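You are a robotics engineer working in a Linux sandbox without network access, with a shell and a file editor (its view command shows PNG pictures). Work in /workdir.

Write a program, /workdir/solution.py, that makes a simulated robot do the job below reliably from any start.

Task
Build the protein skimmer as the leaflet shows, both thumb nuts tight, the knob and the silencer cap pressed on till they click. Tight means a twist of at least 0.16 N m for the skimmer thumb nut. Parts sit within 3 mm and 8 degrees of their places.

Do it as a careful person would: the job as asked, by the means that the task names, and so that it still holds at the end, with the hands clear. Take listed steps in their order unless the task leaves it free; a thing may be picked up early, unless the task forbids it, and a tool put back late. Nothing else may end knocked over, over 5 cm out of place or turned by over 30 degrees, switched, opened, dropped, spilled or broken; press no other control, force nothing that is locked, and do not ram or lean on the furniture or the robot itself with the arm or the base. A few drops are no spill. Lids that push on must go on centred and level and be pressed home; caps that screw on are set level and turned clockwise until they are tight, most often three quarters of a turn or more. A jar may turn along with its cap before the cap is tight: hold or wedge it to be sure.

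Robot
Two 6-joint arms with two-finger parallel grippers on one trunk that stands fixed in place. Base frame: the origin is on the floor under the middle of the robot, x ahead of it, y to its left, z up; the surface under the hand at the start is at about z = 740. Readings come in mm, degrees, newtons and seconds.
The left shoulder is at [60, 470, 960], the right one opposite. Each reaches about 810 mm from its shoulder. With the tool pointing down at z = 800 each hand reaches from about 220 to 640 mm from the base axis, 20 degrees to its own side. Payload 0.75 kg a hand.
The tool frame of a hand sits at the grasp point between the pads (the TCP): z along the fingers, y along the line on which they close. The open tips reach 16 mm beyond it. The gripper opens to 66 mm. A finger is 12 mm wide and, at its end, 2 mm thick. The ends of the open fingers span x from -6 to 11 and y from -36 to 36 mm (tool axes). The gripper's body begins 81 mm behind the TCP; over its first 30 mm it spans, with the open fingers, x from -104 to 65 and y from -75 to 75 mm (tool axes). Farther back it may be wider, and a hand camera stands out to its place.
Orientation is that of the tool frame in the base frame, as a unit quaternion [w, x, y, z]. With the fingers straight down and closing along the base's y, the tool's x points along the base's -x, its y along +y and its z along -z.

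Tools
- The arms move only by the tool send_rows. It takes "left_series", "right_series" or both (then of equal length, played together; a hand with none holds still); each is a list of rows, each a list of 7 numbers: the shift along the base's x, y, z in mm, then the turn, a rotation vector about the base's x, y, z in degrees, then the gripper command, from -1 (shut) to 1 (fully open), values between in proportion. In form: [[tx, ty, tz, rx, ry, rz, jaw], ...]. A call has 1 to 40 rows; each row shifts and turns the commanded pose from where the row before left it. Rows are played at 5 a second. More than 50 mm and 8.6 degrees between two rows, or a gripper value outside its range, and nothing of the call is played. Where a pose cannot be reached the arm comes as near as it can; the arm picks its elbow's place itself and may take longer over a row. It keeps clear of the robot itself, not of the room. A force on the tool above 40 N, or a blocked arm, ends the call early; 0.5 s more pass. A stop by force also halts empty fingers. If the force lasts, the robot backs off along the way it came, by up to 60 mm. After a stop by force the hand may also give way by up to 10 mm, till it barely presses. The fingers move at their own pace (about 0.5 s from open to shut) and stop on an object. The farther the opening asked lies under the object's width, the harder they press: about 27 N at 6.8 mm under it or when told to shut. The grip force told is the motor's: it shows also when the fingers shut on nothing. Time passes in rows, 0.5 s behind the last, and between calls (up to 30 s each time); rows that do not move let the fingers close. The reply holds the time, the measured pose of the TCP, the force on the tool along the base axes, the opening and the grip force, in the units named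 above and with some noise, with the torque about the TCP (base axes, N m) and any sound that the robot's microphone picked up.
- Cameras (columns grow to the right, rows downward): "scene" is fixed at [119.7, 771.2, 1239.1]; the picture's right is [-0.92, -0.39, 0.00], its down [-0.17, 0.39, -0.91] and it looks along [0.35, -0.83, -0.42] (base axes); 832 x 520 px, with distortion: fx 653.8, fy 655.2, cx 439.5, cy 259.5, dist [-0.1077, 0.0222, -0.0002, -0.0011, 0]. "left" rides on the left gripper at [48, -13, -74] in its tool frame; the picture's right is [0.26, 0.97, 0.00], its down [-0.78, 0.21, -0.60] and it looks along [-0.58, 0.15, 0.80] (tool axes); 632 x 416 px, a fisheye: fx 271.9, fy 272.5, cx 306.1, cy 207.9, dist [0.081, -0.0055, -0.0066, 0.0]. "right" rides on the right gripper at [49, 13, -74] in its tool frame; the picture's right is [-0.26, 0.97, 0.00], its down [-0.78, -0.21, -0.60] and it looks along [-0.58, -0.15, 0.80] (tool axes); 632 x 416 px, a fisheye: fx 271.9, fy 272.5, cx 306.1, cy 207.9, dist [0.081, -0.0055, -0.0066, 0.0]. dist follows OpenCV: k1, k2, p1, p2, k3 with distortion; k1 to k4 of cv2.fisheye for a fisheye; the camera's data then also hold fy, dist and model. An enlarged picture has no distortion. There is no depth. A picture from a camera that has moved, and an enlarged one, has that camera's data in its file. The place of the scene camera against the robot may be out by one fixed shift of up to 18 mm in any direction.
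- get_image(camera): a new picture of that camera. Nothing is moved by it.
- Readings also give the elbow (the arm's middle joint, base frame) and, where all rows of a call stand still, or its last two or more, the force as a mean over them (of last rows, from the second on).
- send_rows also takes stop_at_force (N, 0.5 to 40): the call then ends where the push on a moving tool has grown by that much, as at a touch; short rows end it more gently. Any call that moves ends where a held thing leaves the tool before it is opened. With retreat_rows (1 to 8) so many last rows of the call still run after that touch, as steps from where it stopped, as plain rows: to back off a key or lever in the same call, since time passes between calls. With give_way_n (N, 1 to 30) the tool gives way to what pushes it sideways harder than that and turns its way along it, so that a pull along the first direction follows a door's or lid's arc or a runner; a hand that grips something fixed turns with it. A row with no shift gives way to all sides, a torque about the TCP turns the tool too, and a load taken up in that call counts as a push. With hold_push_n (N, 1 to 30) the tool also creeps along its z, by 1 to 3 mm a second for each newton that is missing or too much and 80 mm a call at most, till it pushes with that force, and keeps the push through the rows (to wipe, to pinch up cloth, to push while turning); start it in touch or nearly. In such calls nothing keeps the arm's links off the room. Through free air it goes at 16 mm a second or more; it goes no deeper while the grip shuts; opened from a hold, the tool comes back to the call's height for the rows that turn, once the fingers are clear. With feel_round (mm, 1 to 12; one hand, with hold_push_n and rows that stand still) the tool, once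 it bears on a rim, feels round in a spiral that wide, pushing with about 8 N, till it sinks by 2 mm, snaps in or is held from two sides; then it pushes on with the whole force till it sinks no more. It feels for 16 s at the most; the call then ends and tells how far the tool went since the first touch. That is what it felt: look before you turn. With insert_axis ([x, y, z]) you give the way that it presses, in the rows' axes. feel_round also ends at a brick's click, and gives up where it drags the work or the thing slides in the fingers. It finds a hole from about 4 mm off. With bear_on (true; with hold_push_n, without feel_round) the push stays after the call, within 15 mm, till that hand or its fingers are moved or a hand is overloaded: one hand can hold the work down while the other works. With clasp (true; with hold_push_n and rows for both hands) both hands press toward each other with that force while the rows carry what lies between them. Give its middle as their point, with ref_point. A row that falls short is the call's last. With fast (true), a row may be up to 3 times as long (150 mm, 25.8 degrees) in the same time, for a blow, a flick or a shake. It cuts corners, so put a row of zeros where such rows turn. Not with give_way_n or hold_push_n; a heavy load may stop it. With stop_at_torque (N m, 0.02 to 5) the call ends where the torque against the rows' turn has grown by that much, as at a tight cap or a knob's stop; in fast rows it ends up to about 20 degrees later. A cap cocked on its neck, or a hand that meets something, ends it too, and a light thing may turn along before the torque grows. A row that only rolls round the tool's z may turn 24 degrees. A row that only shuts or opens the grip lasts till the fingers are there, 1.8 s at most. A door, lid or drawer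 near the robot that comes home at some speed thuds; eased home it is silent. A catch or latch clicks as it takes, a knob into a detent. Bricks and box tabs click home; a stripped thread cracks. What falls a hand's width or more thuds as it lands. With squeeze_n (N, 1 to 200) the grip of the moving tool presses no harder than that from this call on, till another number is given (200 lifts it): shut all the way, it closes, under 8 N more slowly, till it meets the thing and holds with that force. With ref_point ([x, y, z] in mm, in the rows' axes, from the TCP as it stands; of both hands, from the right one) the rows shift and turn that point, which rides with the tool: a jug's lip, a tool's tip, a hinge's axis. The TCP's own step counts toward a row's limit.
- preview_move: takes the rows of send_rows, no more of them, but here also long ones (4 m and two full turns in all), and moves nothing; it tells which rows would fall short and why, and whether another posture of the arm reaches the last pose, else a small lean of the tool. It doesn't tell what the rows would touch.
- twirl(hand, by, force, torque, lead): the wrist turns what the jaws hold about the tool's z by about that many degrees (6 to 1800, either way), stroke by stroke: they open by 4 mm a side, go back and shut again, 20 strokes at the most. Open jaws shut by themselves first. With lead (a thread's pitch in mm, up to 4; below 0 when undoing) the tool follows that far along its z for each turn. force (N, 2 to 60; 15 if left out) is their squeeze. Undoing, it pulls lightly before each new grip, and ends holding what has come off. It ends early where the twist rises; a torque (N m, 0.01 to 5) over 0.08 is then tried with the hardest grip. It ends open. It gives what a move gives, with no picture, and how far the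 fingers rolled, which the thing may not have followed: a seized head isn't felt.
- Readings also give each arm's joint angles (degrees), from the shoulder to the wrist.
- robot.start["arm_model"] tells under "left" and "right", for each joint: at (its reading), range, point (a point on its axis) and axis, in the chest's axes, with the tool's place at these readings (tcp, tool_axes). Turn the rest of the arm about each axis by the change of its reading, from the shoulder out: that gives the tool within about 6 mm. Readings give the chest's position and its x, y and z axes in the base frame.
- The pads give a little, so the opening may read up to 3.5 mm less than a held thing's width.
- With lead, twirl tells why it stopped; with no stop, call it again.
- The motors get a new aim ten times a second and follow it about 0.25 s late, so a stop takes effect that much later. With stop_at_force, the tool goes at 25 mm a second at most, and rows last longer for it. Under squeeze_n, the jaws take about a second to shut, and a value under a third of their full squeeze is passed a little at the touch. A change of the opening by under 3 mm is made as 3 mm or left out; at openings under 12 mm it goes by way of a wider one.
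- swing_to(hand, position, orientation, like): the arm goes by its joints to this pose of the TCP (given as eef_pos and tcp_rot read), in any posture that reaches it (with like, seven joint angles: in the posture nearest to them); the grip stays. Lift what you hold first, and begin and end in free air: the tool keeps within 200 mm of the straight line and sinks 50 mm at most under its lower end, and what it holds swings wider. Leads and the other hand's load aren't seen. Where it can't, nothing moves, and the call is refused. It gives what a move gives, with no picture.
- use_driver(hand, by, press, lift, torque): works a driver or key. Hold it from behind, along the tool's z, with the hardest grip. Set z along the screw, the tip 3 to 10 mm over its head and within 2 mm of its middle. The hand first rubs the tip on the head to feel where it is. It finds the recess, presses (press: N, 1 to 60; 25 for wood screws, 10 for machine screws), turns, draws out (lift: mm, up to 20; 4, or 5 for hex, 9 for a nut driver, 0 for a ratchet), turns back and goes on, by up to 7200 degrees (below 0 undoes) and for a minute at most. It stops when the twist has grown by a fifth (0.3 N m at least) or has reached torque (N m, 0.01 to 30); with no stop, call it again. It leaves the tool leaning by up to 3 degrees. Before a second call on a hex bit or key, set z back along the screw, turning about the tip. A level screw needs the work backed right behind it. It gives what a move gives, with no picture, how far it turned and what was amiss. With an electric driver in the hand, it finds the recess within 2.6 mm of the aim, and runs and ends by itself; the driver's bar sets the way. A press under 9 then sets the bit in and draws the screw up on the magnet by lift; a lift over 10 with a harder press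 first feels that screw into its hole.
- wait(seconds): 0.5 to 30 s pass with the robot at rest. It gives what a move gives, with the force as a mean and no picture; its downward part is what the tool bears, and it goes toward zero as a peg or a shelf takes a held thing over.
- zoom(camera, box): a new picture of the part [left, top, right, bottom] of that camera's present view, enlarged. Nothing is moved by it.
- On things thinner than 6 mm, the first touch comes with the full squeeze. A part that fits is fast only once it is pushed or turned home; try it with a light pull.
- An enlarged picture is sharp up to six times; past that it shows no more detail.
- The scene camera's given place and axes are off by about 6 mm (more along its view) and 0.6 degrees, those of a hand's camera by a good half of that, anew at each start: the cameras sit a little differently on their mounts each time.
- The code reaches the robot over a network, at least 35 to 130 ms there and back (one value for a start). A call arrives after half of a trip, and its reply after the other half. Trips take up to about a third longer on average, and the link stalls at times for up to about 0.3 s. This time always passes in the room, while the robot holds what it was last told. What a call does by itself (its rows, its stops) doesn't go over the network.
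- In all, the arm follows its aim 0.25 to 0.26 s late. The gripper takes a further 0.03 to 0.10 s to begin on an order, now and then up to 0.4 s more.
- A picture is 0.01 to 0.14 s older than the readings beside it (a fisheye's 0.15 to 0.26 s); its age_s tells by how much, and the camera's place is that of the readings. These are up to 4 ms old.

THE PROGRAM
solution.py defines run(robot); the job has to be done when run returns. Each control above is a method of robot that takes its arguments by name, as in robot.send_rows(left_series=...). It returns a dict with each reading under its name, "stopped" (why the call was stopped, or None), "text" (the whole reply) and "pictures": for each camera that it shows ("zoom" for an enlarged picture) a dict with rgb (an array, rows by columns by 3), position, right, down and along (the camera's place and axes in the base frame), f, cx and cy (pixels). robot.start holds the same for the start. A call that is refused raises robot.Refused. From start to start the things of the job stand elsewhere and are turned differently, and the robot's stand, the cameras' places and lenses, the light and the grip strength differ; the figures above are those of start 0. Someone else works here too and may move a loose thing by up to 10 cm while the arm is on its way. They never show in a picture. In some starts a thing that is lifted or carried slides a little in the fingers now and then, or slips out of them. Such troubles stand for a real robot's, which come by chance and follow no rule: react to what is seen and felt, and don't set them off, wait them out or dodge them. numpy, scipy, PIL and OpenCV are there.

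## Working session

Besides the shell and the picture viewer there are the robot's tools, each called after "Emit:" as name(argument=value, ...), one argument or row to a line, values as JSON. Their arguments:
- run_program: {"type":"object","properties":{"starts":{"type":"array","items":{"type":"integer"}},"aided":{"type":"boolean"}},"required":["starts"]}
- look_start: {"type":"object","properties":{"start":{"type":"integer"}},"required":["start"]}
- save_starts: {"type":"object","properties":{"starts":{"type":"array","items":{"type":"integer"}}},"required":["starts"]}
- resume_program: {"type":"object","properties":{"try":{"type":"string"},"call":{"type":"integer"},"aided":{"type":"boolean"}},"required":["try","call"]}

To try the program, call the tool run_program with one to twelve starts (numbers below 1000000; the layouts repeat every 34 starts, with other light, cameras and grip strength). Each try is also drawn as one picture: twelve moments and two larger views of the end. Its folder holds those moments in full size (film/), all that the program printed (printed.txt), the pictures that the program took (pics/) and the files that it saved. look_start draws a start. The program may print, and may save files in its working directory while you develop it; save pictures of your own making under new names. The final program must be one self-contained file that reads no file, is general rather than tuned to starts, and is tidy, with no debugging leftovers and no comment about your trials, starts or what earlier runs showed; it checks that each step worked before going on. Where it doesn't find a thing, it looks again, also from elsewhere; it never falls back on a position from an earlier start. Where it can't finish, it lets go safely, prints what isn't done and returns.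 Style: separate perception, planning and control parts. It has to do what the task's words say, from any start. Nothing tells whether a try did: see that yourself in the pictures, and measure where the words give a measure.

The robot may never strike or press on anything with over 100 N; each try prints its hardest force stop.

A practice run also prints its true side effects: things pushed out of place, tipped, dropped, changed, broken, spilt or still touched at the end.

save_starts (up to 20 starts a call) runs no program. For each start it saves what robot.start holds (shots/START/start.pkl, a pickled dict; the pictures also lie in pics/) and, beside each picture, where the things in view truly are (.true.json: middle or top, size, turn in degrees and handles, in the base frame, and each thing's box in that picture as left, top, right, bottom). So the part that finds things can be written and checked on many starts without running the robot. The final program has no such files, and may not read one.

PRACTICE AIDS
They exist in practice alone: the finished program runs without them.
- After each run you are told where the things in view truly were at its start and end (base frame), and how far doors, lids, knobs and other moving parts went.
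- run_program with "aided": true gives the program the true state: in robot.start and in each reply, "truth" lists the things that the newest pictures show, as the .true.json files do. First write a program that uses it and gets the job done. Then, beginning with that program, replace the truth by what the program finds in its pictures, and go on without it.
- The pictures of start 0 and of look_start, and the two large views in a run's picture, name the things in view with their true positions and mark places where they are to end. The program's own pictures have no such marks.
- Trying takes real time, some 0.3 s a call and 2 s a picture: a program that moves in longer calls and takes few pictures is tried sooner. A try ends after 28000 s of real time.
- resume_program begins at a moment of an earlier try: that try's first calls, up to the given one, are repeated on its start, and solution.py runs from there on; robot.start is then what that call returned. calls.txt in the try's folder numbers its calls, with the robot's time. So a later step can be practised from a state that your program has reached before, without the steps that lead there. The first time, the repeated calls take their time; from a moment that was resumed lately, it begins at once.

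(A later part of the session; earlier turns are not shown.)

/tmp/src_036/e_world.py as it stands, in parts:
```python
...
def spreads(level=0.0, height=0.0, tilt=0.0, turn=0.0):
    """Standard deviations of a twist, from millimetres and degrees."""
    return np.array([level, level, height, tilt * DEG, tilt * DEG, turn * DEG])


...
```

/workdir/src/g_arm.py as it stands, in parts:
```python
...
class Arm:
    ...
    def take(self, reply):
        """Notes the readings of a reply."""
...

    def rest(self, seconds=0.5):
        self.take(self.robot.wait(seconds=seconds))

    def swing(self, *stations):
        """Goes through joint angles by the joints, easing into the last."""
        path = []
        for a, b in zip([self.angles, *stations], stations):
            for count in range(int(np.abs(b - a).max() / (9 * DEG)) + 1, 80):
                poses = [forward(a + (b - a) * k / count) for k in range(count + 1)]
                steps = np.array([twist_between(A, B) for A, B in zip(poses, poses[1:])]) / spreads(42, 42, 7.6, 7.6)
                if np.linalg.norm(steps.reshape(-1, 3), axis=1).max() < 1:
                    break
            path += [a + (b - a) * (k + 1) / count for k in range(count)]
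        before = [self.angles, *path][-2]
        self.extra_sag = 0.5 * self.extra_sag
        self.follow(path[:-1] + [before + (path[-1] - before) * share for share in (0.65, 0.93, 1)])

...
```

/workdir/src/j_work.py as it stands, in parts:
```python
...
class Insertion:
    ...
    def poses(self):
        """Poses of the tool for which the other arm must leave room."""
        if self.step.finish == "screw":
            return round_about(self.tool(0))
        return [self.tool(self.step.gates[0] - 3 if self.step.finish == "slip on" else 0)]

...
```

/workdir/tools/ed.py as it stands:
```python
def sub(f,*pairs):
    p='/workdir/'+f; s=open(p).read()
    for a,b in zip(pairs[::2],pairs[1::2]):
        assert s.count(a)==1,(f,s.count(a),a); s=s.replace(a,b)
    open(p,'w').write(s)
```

```bash
cd /workdir; cat src/f_eyes.py src/c_parts.py; cat tools/mk.sh; cat exp/full.py; cat exp/common.py
```

```text
# ======================================================================
# Perception: cameras
# ======================================================================

def camera_pose(data):
    U, _, V = np.linalg.svd(np.array([data["right"], data["down"], data["along"]]).T)
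    return pose(data["position"], U @ V)


class Camera:
    """The fisheye camera on a hand."""

    SHARPEST_BOX = 100

    def __init__(self, robot, estimate, arm):
        self.robot, self.name, self.arm = robot, arm.side, arm
        self.lens = robot.start["pictures"][arm.side]
        self.size = np.array(self.lens["rgb"].shape[1::-1])
        self.frame = Frame(estimate, arm.tool, inv(arm.read_pose) @ camera_pose(self.lens), spreads(2.8, 2.8, 0.35, 0.35))
        on_table = self.pixels(lattice(range(260, 640, 15), range(-450, 451, 15), [TABLE_Z])).astype(int)
        columns, rows = on_table[np.all((on_table >= 0) & (on_table < self.size), axis=1)].T
        colours = self.lens["rgb"][rows, columns]
        self.table = commonest(colours[colours[:, 1] > 0.6 * np.percentile(colours[:, 1], 70)])

    def pixels(self, points):
        """Where points of the room lie in the camera's own, distorted picture."""
        seen, lens = apply(inv(self.frame.T), points), self.lens
        out = np.minimum(np.arctan2(np.linalg.norm(seen[:, :2], axis=1), seen[:, 2])[:, None], 1.3)
        out = out * (1 + lens["dist"][0] * out ** 2 + lens["dist"][1] * out ** 4)
        return unit(seen[:, :2]) * out * lens["f"] + [lens["cx"], lens["cy"]]

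    def take(self, points, margin=6):
        """An enlarged picture round some points of the room; None if they are out of view."""
        pixels = self.pixels(points)
        low, high = np.maximum(pixels.min(0) - margin, 0), np.minimum(pixels.max(0) + margin, self.size)
        if np.any(high - low < 2 * margin):
            return None
        lacking = np.maximum(self.SHARPEST_BOX - (high - low), 0) / 2
        low, high = np.maximum(low - lacking, 0), np.minimum(high + lacking, self.size)
        data = self.robot.zoom(camera=self.name, box=[int(v) for v in (*low, *high)])["pictures"]["zoom"]
        picture = Picture(data, self.table)
        if picture.table_share > 0.3:
            self.table = picture.table
        return picture


class Thing:
    """A part of the kit, or a stand that parts lie on."""

    def __init__(self, name, kind, estimate):
        self.name, self.kind, self.solids = name, kind, SHAPES[kind]
        self.corners = bounds(self.solids)
        self.height = self.corners[:, 2].max()
        self.round = all(isinstance(solid, Lathe) for solid in self.solids)
        self.glassy = any(solid.material == GLASS for solid in self.solids)
        self.radius = self.corners[:, 0].max()
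        on_top = [r for solid in self.solids if isinstance(solid, Lathe) for r, z in solid.a if z == self.height]
        self.rim = sum(on_top) / 2
        self.frame = Frame(estimate, None, np.eye(4), spreads())
        self.located, self.secured, self.pushes, self.goal = False, False, 0, None

    @property
    def T(self):
        return self.frame.T

    def standing_spread(self, level):
        """How far off the pose of a thing that stands on the table may be."""
        return spreads(level, 0.1, 0.03, 0 if self.round else 0.7 * level)


class World:
    """The arms, the cameras and the things, and how pictures correct what is known of them."""

    def __init__(self, robot):
        self.estimate = estimate = Estimate()
        self.arms = [Arm(robot, side, estimate) for side in ("left", "right")]
        self.eyes = {arm: Camera(robot, estimate, arm) for arm in self.arms}
        self.things = {name: Thing(name, name, estimate) for name in SHAPES if name != "thumb nut"}
        self.things.update({name: Thing(name, "thumb nut", estimate) for name in ("first nut", "second nut")})
        self.table = table_top(lattice((250, 750), (-500, 500)))

    def other(self, arm):
        return self.arms[arm is self.arms[0]]

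    def located(self):
        lost = [thing.frame for thing in self.things.values() if not thing.located]
        return [thing for thing in self.things.values() if thing.located and not any(map(thing.frame.hangs_on, lost))]

    def holder(self, thing):
        return next((arm for arm in self.arms if thing.frame.parent is arm.tool), None)

    def held_by(self, arm):
        return [thing for thing in self.located() if self.holder(thing) is arm]

    def marks(self, part, host):
        """The things of the skimmer against which a part is measured."""
        base, plate = self.things["base"], self.things["cone plate"]
        return list(dict.fromkeys([plate if plate.frame.parent is base.frame and plate is not part else base, host]))

    def clicks(self):
        return sum(arm.clicks for arm in self.arms)

    def inland(self, points):
        """How far points lie inside the table's edge."""
        sides = self.table[0].planes[np.abs(self.table[0].planes[:, 2]) < 0.5]
        return -(points[:, :2] @ sides[:, :2].T + sides[:, 3]).max(1)

    def thing_under(self, point, radius):
        """A thing on the table that reaches into a circle round a point, or None."""
        return next((thing for thing in self.located() if thing.frame.parent is None
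                     and np.linalg.norm((apply(thing.T, cloud(thing.kind)) - point)[:, :2], axis=1).min() < radius), None)

    def jostle(self, thing, amount):
        """A thing may have shifted within its play, and so may all that it stands on."""
        for each in self.located():
            if each is thing or thing.frame.hangs_on(each.frame):
                play = spreads(0.1, 0.1, 0.1, 0 if each.round else 0.1) * (amount if each is thing else 0.5)
                self.estimate.loosen(each.frame, play if each.frame.parent else each.standing_spread(0.3 * amount) * [1, 1, 0, 0, 0, 1])

    def lose(self, thing):
        """All that is known of a thing is that it lies somewhere near where it was."""
        below = pose([*thing.T[:2, 3], TABLE_Z], rot_z(yaw_of(thing.T)))
        self.estimate.put(thing.frame, None, below, thing.standing_spread(30))
        thing.located = thing.secured = False
        for arm in self.arms:
            arm.load = sum(GRIPS[held.kind].weight for held in self.held_by(arm))

    def slipped(self, arm, thing, amount):
        """A held thing may have slid or swung between the pads."""
        self.estimate.loosen(thing.frame, amount * np.array([1, 0.2, 1, 0.4 * DEG, 2 * DEG, 0.7 * DEG]), arm.T @ pose(PADS))

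    def in_view(self, camera, picture, but):
        """What may hide a thing or show behind it: solids, their pose in the camera's axes, and whether that is fixed."""
        back = inv(camera.frame.T)
        placed = [(thing.solids, thing.T, not thing.frame.hangs_on(but)) for thing in self.located() if thing.frame is not but]
        for arm in self.arms:
            bodies = arm.bodies(arm.angles, None if arm.tool is but else arm.width, arm is not camera.arm)
            placed += [(solids, T, True) for solids, T in bodies]
        shown = [(self.table, back, True)]
        for solids, T, fixed in placed:
            corners = apply(back @ T, bounds(solids))
            pixels = picture.project(corners)
            if np.any(corners[:, 2] > 0) and np.all((pixels.max(0) > 0) & (pixels.min(0) < picture.size)):
                shown.append((solids, back @ T, fixed))
        return shown

    def fit(self, camera, picture, solids, frame):
        guess, covariance = self.estimate.expected(frame, camera.frame)
        return Fit(picture, solids, guess, covariance, self.in_view(camera, picture, frame)).run()

    def accept(self, camera, fit, frame):
        """Takes a fit into the estimate, allowing for the faults of the shapes."""
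        doubt = np.diag(spreads(0.06, 0.06, 0.04, 0.04) ** 2)
        doubt[:3, :3] += np.outer(fit.T[:3, 3], fit.T[:3, 3]) * 0.007 ** 2
        soften = np.linalg.inv(np.eye(6) + fit.information @ doubt)
        pull = fit.pull - fit.information @ twist_between(fit.guess, fit.T)
        self.estimate.observe(frame, camera.frame, fit.T, soften @ fit.information, soften @ pull)

    def picture(self, camera, points):
        if any(arm.unsettled for arm in self.arms):
            reply = camera.robot.wait(seconds=0.5)
            for arm in self.arms:
                arm.take(reply)
                arm.unsettled = False
        return camera.take(points)

    def look(self, camera, *things, around=None, least=0.3):
        """Measures things in one new picture; gives those that were seen well."""
        if around is None:
            around = np.vstack([apply(thing.T, thing.corners) for thing in things])
        picture, seen = self.picture(camera, around), []
        for thing in things if picture is not None else ():
            fit = self.fit(camera, picture, thing.solids, thing.frame)
            if fit.quality > least and fit.count > 30:
                self.accept(camera, fit, thing.frame)
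                seen.append(thing)
        return seen

    def measure(self, cameras, part, host, point):
        """Measures a part against the skimmer, from the working hand and from aside."""
        base, marks = self.things["base"], self.marks(part, host)
        around = np.vstack([apply(part.T, part.corners), point + lattice((-32, 32), (-32, 32), (-22, 5))])
        seen = []
        for watcher in cameras[1:]:
            seen += self.look(watcher, base) if base in marks else []
            seen += self.look(watcher, *(thing for thing in marks if thing is not base), part, around=around)
        seen += self.look(cameras[0], *marks, part, around=around)
        if not set(marks) & set(seen):
            raise Trouble(f"the {host.name} is not seen where it should be")
        if part not in seen:
            raise Trouble(f"the {part.name} is not seen where it should be")

    def fit_fingers(self, arm):
        picture = self.picture(self.eyes[arm], apply(arm.T, [[4, -46, 16], [4, 46, 16], [-10, 0, -10]]))
        return self.fit(self.eyes[arm], picture, fingers(arm.width), arm.tool)


# ======================================================================
# The robot's hand and the parts of the kit, in mm; a part's origin is the middle of its underside
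# ======================================================================

TABLE_Z = 740.0
PLATFORM_X, PLATFORM_Z = 195.0, 845.0

PADS = np.array([3.55, 0.0, 13.6])
FULL_SQUEEZE = 200
HAND_BODY = [box(FINGER, *span, outlined=False) for span in (
    ((-21, 22), (-75, 75), (-104, -76)), ((-35, 35), (-45, 45), (-104, -91)), ((-35, 35), (-35, 35), (-215, -104)),
    ((-113, -35), (-24, 24), (-140, -98)))]
ARM_LINK = [rod(FINGER, 36, -25, 325, outlined=False)]


def table_top(corners):
    return [Block(TABLE, [(x, y, z) for x, y in corners for z in (TABLE_Z - 30, TABLE_Z)])]


@functools.lru_cache
def hand_camera(sign):
    return [box(FINGER, (22, 48), (-sign * 5, -sign * 22), (-94, -85), False),
            box(FINGER, (43, 68), (-sign * 1, -sign * 28), (-99, -70), False)]


@functools.lru_cache(maxsize=64)
def fingers(width):
    """The two fingers at an opening, in the tool's axes."""
    blade = (((-1.45, 8.55), (0.05, 1.7), 15.6), ((-19.3, 18.15), (4.95, 24.1), -34))
    bulge = (((-19, 18), (5, 24), -33), ((-23, 28), (5.5, 28), -43), ((-27, 31), (5.5, 29), -52),
             ((-27, 28), (5.5, 29), -60))
    root = (((-20, 22), (4, 29), -60), ((-20, 22), (4, 29), -76))
    return [Block(FINGER, [(x, side * (width / 2 + y), z) for xs, ys, z in piece for x in xs for y in ys], piece is blade)
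            for side in (1, -1) for piece in (blade, bulge, root)]


def tube(material, inner, outer, bottom, top):
    return Lathe(material, [(inner, bottom), (outer, bottom), (outer, top), (inner, top)])


def seal(inner, outer, c):
    return Lathe(BLACK, [(inner + c, 0), (outer - c, 0), (outer, c), (outer, 5 - c), (outer - c, 5), (inner + c, 5),
                         (inner, 5 - c), (inner, c)])


SHAPES = {
    "base": [
        Block(WHITE, [(sx * (89.8 - d), sy * (59.8 - d), z) for sx in (1, -1) for sy in (1, -1)
                      for d, z in ((1.9, 0), (0, 1.9), (0, 10.4), (1.6, 12))]),
        *[rod(WHITE, 6, 12, 127, (x, -10)) for x in (-66, 66)],
        *[Lathe(STEEL, [(0, 127), (3, 127), (3, 143), (1.9, 144), (0, 144)], (x, -10)) for x in (-66, 66)],
        Lathe(WHITE, [(20.75, 12), (25.2, 12), (25.2, 21.5), (23.7, 23), (22.25, 23), (20.75, 21.5)], (0, -10)),
        Lathe(BLUE, [(5.45, 12), (10.25, 12), (10.25, 26), (8.25, 26), (5.45, 23)], (-46, 36)),
        Lathe(RED, [(8.55, 12), (13.3, 12), (13.3, 26), (11.4, 26), (8.55, 23)], (46, 36))],
    "seal board": [box(WOOD, (-97, 72), (-35.5, 35.5), (0, 8)), box(WOOD, (-76.5, -4.5), (-8, 8), (8, 17)),
                   box(WOOD, (15, 66.5), (-6, 6), (8, 17))],
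    "pipe stand": [box(WOOD, (-51, 117.5), (-34.5, 34.5), (0, 8)), box(WOOD, (-46, 47), (-22, 22), (8, 40))],
    "pump": [Lathe(BLACK, [(0, 0), (19, 0), (20, 1), (20, 37), (16.4, 40), (5.95, 40), (5.95, 54.5), (4.5, 56), (0, 56)])],
    "large seal": [seal(25.87, 29.13, 0.65)],
    "bubble plate": [Lathe(RED, [(6.5, 0), (23.55, 0), (23.55, 10.5), (22.55, 11.5), (6.5, 11.5)])],
    "body tube": [tube(GLASS, 25.85, 29, 0, 110)],
    "cone plate": [
        box(RED, (-79.9, 79.9), (-35.8, 61.9), (0.1, 7.9)),
        Lathe(WHITE, [(11, 8), (29, 8), (18, 30.5), (18, 50), (15.55, 50), (14.4, 48.8), (14.4, 36), (11, 36)]),
        *[rod(RED, radius, 7, 7.92, at) for radius, at in ((3.75, (66, 0)), (3.75, (-66, 0)), (5.8, (-46, 46)),
                                                           (8.8, (46, 46)))]],
    "thumb nut": [Lathe(WHITE, [(3.4, 0), (8, 0), (8, 6), (12.55, 6), (12.55, 16), (11.5, 17), (3.4, 17)])],
    "air pipe": [Lathe(BLUE, [(2.75, 0), (4, 0), (5, 1), (5, 144), (4, 145), (2.75, 145)])],
    "outlet pipe": [Lathe(WHITE, [(5.5, 0), (7, 0), (8, 1), (8, 149), (7, 150), (5.5, 150)])],
    "silencer": [Lathe(BLUE, [(5.4, 0), (8.9, 0), (8.9, 9.7), (15, 14.2), (15, 16), (18.5, 19.3), (18.5, 27), (15, 27),
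                              (15, 35.6), (11.9, 35.6), (11.9, 16), (0, 16), (0, 12), (5.4, 12)])],
    "knob": [Lathe(BLACK, [(8.3, 0), (14.25, 0), (14.25, 11.3), (13.85, 11.8), (13.85, 15.6), (11.8, 17.7), (0, 17.7),
                           (0, 12), (8.3, 12)])],
    "foam": [Lathe(YELLOW, [(0, 0), (9.8, 0), (11.2, 1.4), (11.2, 30.5), (9.7, 32), (0, 32)])],
    "silencer cap": [Lathe(WHITE, [(15.4, 0), (18.5, 0), (18.5, 24), (16.5, 26), (0, 26), (0, 22), (15.4, 22)])],
    "neck tube": [tube(GLASS, 11.15, 14, 0, 63.6)],
    "small seal": [seal(14.55, 19.05, 0.8)],
    "collection cup": [tube(RED, 14.65, 29.05, 0, 3), tube(GLASS, 26, 29.05, 3, 59.7), tube(GLASS, 14.65, 17.3, 3, 21.7)],
    "cup lid": [Lathe(RED, [(0, 0), (23.2, 0), (25.2, 2), (25.2, 6), (30, 6), (30, 9), (29, 10), (0, 10)]),
                Lathe(WHITE, [(0, 10), (9, 10), (9, 24), (7, 26), (0, 26)])],
}

RIDERS = {"seal board": {"large seal": (-40, 0, 17), "small seal": (40, 0, 17)},
          "pipe stand": {"outlet pipe": (-25, 0, 8), "air pipe": (25, 0, 8)}}


@functools.lru_cache
def cloud(kind):
    return surface(SHAPES[kind], 5.0)


class Grip(NamedTuple):
    """Where the pads take a part: across its middle, or across its wall at a radius."""
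    height: float
    width: float
    wall: float = 0.0
    lift: float = 25.0
    force: float = FULL_SQUEEZE
    centre: tuple = (0, 0)
    tuck: float = 1.7
    weight: float = 0.0


GRIPS = {
    "base": Grip(17, 50.3, centre=(0, -10), weight=4.2), "large seal": Grip(4.3, 3.1, wall=27.6, tuck=3),
    "pump": Grip(30, 40), "bubble plate": Grip(7, 47.1), "body tube": Grip(99, 58),
    "cone plate": Grip(41, 36, weight=1.3), "thumb nut": Grip(10, 25.1),
    "air pipe": Grip(136, 10, lift=52), "outlet pipe": Grip(140, 16, lift=52), "silencer": Grip(24, 37, lift=40),
    "knob": Grip(10, 28.3), "foam": Grip(26, 22.4, force=12), "silencer cap": Grip(17, 37), "neck tube": Grip(54, 28),
    "small seal": Grip(4.3, 4.4, wall=16.8, tuck=2.2), "collection cup": Grip(50, 58.1), "cup lid": Grip(19, 18),
}


class Finish(NamedTuple):
    """How deep and how near the middle a part lies once it has entered, the least and most force that push it home,
    and the depth from which it stays by itself."""
    depth: float
    leeway: float
    forces: tuple = ()
    hold: float = 2.0


FINISHES = {"set": Finish(2.2, 5, (5, 15)), "press": Finish(2.2, 5, (30, 35)), "click": Finish(0.4, 1.9, (30, 35)),
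            "slip on": Finish(0.8, 1.5, (20, 30), 0.3), "screw": Finish(0.4, 1.9)}


class Step(NamedTuple):
    """A part goes to a seat in its host's axes; the gates are the heights above the seat at which it must enter."""
    part: str
    host: str
    seat: tuple
    gates: tuple
    finish: str = "set"
    loose_host: bool = False


LEAFLET = [
    Step("large seal", "base", (0, -10, 12), (11,), "slip on"),
    Step("pump", "base", (0, -10, 12), (11,)),
    Step("bubble plate", "pump", (0, 0, 40), (16,)),
    Step("body tube", "base", (0, -10, 17), (47, 6)),
    Step("cone plate", "base", (0, -10, 127), (17,)),
    Step("first nut", "base", (-66, -10, 135), (9,), "screw"),
    Step("second nut", "base", (66, -10, 135), (9,), "screw"),
    Step("air pipe", "base", (-46, 36, 12), (123, 14), "press"),
    Step("outlet pipe", "base", (46, 36, 12), (123, 14), "press"),
    Step("silencer", "air pipe", (0, 0, 133), (12,)),
    Step("knob", "outlet pipe", (0, 0, 138), (12,), "click"),
    Step("foam", "silencer", (0, 0, 16), (19.6,)),
    Step("silencer cap", "silencer", (0, 0, 27), (21, 8.6), "click"),
    Step("neck tube", "cone plate", (0, 0, 36), (14,)),
    Step("small seal", "neck tube", (0, 0, 14), (49.6,), "slip on", loose_host=True),
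    Step("collection cup", "neck tube", (0, 0, 19), (44.6,)),
    Step("cup lid", "collection cup", (0, 0, 53.2), (6.5,), "press"),
]
cd /workdir; cat src/*.py exp/common.py "$@" > solution.py
def main(r):
    import builtins
    def say(*a,**k):
        builtins.print(*a,**k)
        if 'file' not in k and str(a[0]).startswith(('Giving','Not done','The skimmer is')): log('GAVE UP' if str(a[0])[0]!='T' else 'ALL DONE',*a)
    globals()['print']=say
    real_run(r)

from types import SimpleNamespace
import pickle, time, os, traceback
np.set_printoptions(precision=2, suppress=True, linewidth=200)
U6=spreads(1,1,1,1)
DBG=dict(n=0,t=0,f=None,keep=True)
def log(*a):
    if DBG['f'] is None: DBG['f']=open('dbg.txt','w')
    print('%d %.0f|'%(DBG['n'],DBG['t']),*a,file=DBG['f'],flush=True)
class Rec:
    def __init__(s, robot):
        s.r=robot; s.start=robot.start; s.Refused=robot.Refused; s.log=[]; s.n=0; s.tag=None
        s.log.append(dict(n=0,call='start',kw={},rep=dict(robot.start),tag=None))
    def __getattr__(s,name):
        if name.startswith('__'): raise AttributeError(name)
        f=getattr(s.r,name)
        def g(**kw):
            s.n+=1
            r=f(**kw); DBG['n']=s.n; DBG['t']=r.get('time',DBG['t']); rep=dict(r)
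            rep['pictures']={c:{k:(v if k!='rgb' else cv2.imencode('.jpg',v,[1,95,7,0x111111])[1]) for k,v in p.items()} for c,p in r.get('pictures',{}).items()}
            odd=[l for l in r['text'].split('\n') if not l.startswith(('time','left_','right_','chest','truth','Picture','picture','stops so far')) and 'joints allow' not in l]
            if odd and name!='zoom': log('   TEXT',name,' / '.join(odd)[:500])
            s.log.append(dict(n=s.n,call=name,kw=kw,rep=rep,tag=s.tag)); return r
        return g
    def save(s): pickle.dump(s.log,open('log.pkl','wb')); pickle.dump(FITS,open('fits.pkl','wb'))
def draw(pic,solids,T,others=(),im=None,text=None,up=1):
    if im is None: im=cv2.resize(np.ascontiguousarray(pic.rgb[...,::-1]),None,fx=up,fy=up,interpolation=cv2.INTER_CUBIC)
    o=Outline(pic,solids,T,list(others),1.0,700)
    for p,c in zip(pic.project(apply(T,o.points)),o.contour):
        cv2.circle(im,tuple(int(v) for v in np.round(((p+.5)*up-.5)*16)),14,(255,0,255) if c else (0,255,255),-1,16,4)
    if text: cv2.putText(im,text,(5,22),0,.7,(0,255,0),2)
    return im
FITS=[]
def watch():
    os.makedirs('fits',exist_ok=True); plain=World.fit
    def fit(w,camera,picture,solids,frame):
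        f=plain(w,camera,picture,solids,frame); name=([t.name for t in w.things.values() if t.frame is frame]+['fingers'])[0]
        d=both_parts(camera.frame.T[:3,:3])@twist_between(f.guess,f.T)/U6
        log('   fit',camera.name,name,'q%.2f n%d'%(f.quality,f.count),d.round(1))
        K={id(v):k for k,v in SHAPES.items()}
        FITS.append(dict(n=DBG['n'],cam=camera.name,name=name,T=f.T,G=f.guess,cov=f.covariance,C=camera.frame.T,q=f.quality,table=picture.table,others=[(K.get(id(s)) or [(b.material,b.corners) for b in s],T) for s,T,_ in f.others if s is not ARM_LINK]))
        picture.im=draw(picture,solids,f.T,[o[:2] for o in f.others],getattr(picture,'im',None)); picture.k=getattr(picture,'k',0)+1
        cv2.putText(picture.im,'%d %s %.2f'%(DBG['n'],name,f.quality),(5,24*picture.k),0,.8,(0,255,0),2)
        cv2.imwrite('fits/%04d.jpg'%DBG['n'],picture.im); return f
    World.fit=fit; follow=Arm.follow
    def fol(a,path,**k):
        before=[a.angles,*path][-2]; follow(a,path,**k); a.robot.log[-1].update(side=a.side,want=path[-1]-a.joints.offsets,d=path[-1]-before,aim=a.last_aim,got=a.joints.read,rows=len(path))
    Arm.follow=fol
real_run=run
def run(robot):
    rec=Rec(robot); watch()
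    try: main(rec)
    except BaseException: log(traceback.format_exc()); raise SystemExit(1)
    finally: rec.save()
NAMES={'skimmer base':'base','skimmer pump':'pump','air silencer':'silencer','silencer foam':'foam','skimmer thumb nut':'first nut','skimmer thumb nut2':'second nut'}
def truth(r):
    d={}
    for t in r['truth']:
        n=t['name']
        while n in d: n+='2'
        d[n]=t
    return d
def cheat(w,start):
    tr={NAMES.get(n,n):t for n,t in truth(start).items()}; T={}
    for n,t in tr.items(): T[n]=pose([*t['centre'][:2],t['foot_top_z'][0]],rot_z(t['yaw']*DEG))
    T['cone plate']=T['cone plate']@pose([0,-13,0]); T['seal board']=T['large seal']@pose([40,0,-17]); T['pipe stand']=T['outlet pipe']@pose([25,0,-8])
    if abs(T['base'][0,3]-405)<3: T['knob']=pose([521,-364,740]); T['silencer cap']=pose([387,-469.5,740])
    w.table=table_top(lattice((215 if 'knob' in T else 253,800),(-560,560)))
    for n in T:
        t=w.things[n]; t.located=True; w.estimate.put(t.frame,None,T[n],spreads(1 if n=='base' else 2,.1,.02,0 if t.round else 1))
def checkpoint(w,name):
    F=w.estimate.frames; r=w.arms[0].robot
    pickle.dump(dict(start=r.start,P=w.estimate.P,frames=[(None if f.parent is None else F.index(f.parent),f.local) for f in F],table=w.table[0].corners[::2,:2],loc={n:(t.located,t.secured,F.index(t.frame)) for n,t in w.things.items()},
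      arms=[(a.joints.read,a.joints.offsets,a.opening,a.extra_sag,a.last_aim,a.command) for a in w.arms],tables=[c.table for c in w.eyes.values()],n=r.n),open('ck_%d.pkl'%r.n,'wb')); log('CHECKPOINT',name)
def restore(r,run,n):
    d=pickle.load(open(f'/workdir/runs/{run}/ck_{n}.pkl','rb')); old(d); now=r.start; r.start=d['start']; w=World(r); F=w.estimate.frames; w.estimate.P=d['P']; w.table=table_top(d['table']) if 'table' in d else table_top(lattice((d['edge'],760),(-680,680))); r.n=DBG['n']=d['n']
    for f,(p,l) in zip(F,d['frames']): f.parent=None if p is None else F[p]; f.local=l
    for n,t in w.things.items(): t.located,t.secured,k=d['loc'][n]; t.frame=F[k]
    for a,v in zip(w.arms,d['arms']):
        a.joints.read,a.joints.offsets,a.opening,a.extra_sag,a.last_aim,a.command=v
        if now: a.take(now)
    for c,t in zip(w.eyes.values(),d['tables']): c.table=t
    return w
def old(d):
    if 'edge' in d:
        del d['frames'][6]; d['frames']=[(p if p is None or p<6 else p-1,l) for p,l in d['frames']]; k=np.r_[0:36,42:len(d['P'])]; d['P']=d['P'][np.ix_(k,k)]; del d['tables'][0]
        d['loc']={n:(v,False,8+i) for i,(n,v) in enumerate(d['loc'].items())}
```

```bash
cd /workdir; cp -r src /tmp/src_037; python3 - <<'E'
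import sys; sys.path.insert(0,'tools')
from ed import sub
sub('src/g_arm.py','''        """Goes through joint angles by the joints, easing into the last."""
        path = []
''','''        """Goes through joint angles by the joints, easing into the last; a heavy load goes at half the pace."""
        path, stride = [], spreads(42, 42, 7.6, 7.6) / (2 if self.load > 2 else 1)
''','''for A, B in zip(poses, poses[1:])]) / spreads(42, 42, 7.6, 7.6)''','''for A, B in zip(poses, poses[1:])]) / stride''',
'''    def rest(self, seconds=0.5):
        self.take(self.robot.wait(seconds=seconds))

''','')
E
grep -n "\.rest(" src/*.py exp/full.py tools/dry.py
sh tools/mk.sh exp/full.py; python3 tools/dry.py 0 4 2>&1 | tail -8; df -h /workdir | tail -1; du -sh runs
```

```text
0 p ok 23s place [320. -60.] -90 bubb:R0/0.0 bubb:R0/0.1 firs:L14/0.5 firs:L0/0.1
4 p ok 27s place [320.   0.] 90 foam:R14/0.3 neck:R0/0.0 firs:L-35/2.9 firs:R0/0.3 foam:R0/0.6 neck:R7/0.1 (7)
/dev/vda        252G   21G   61G  26% /
19G	runs
```

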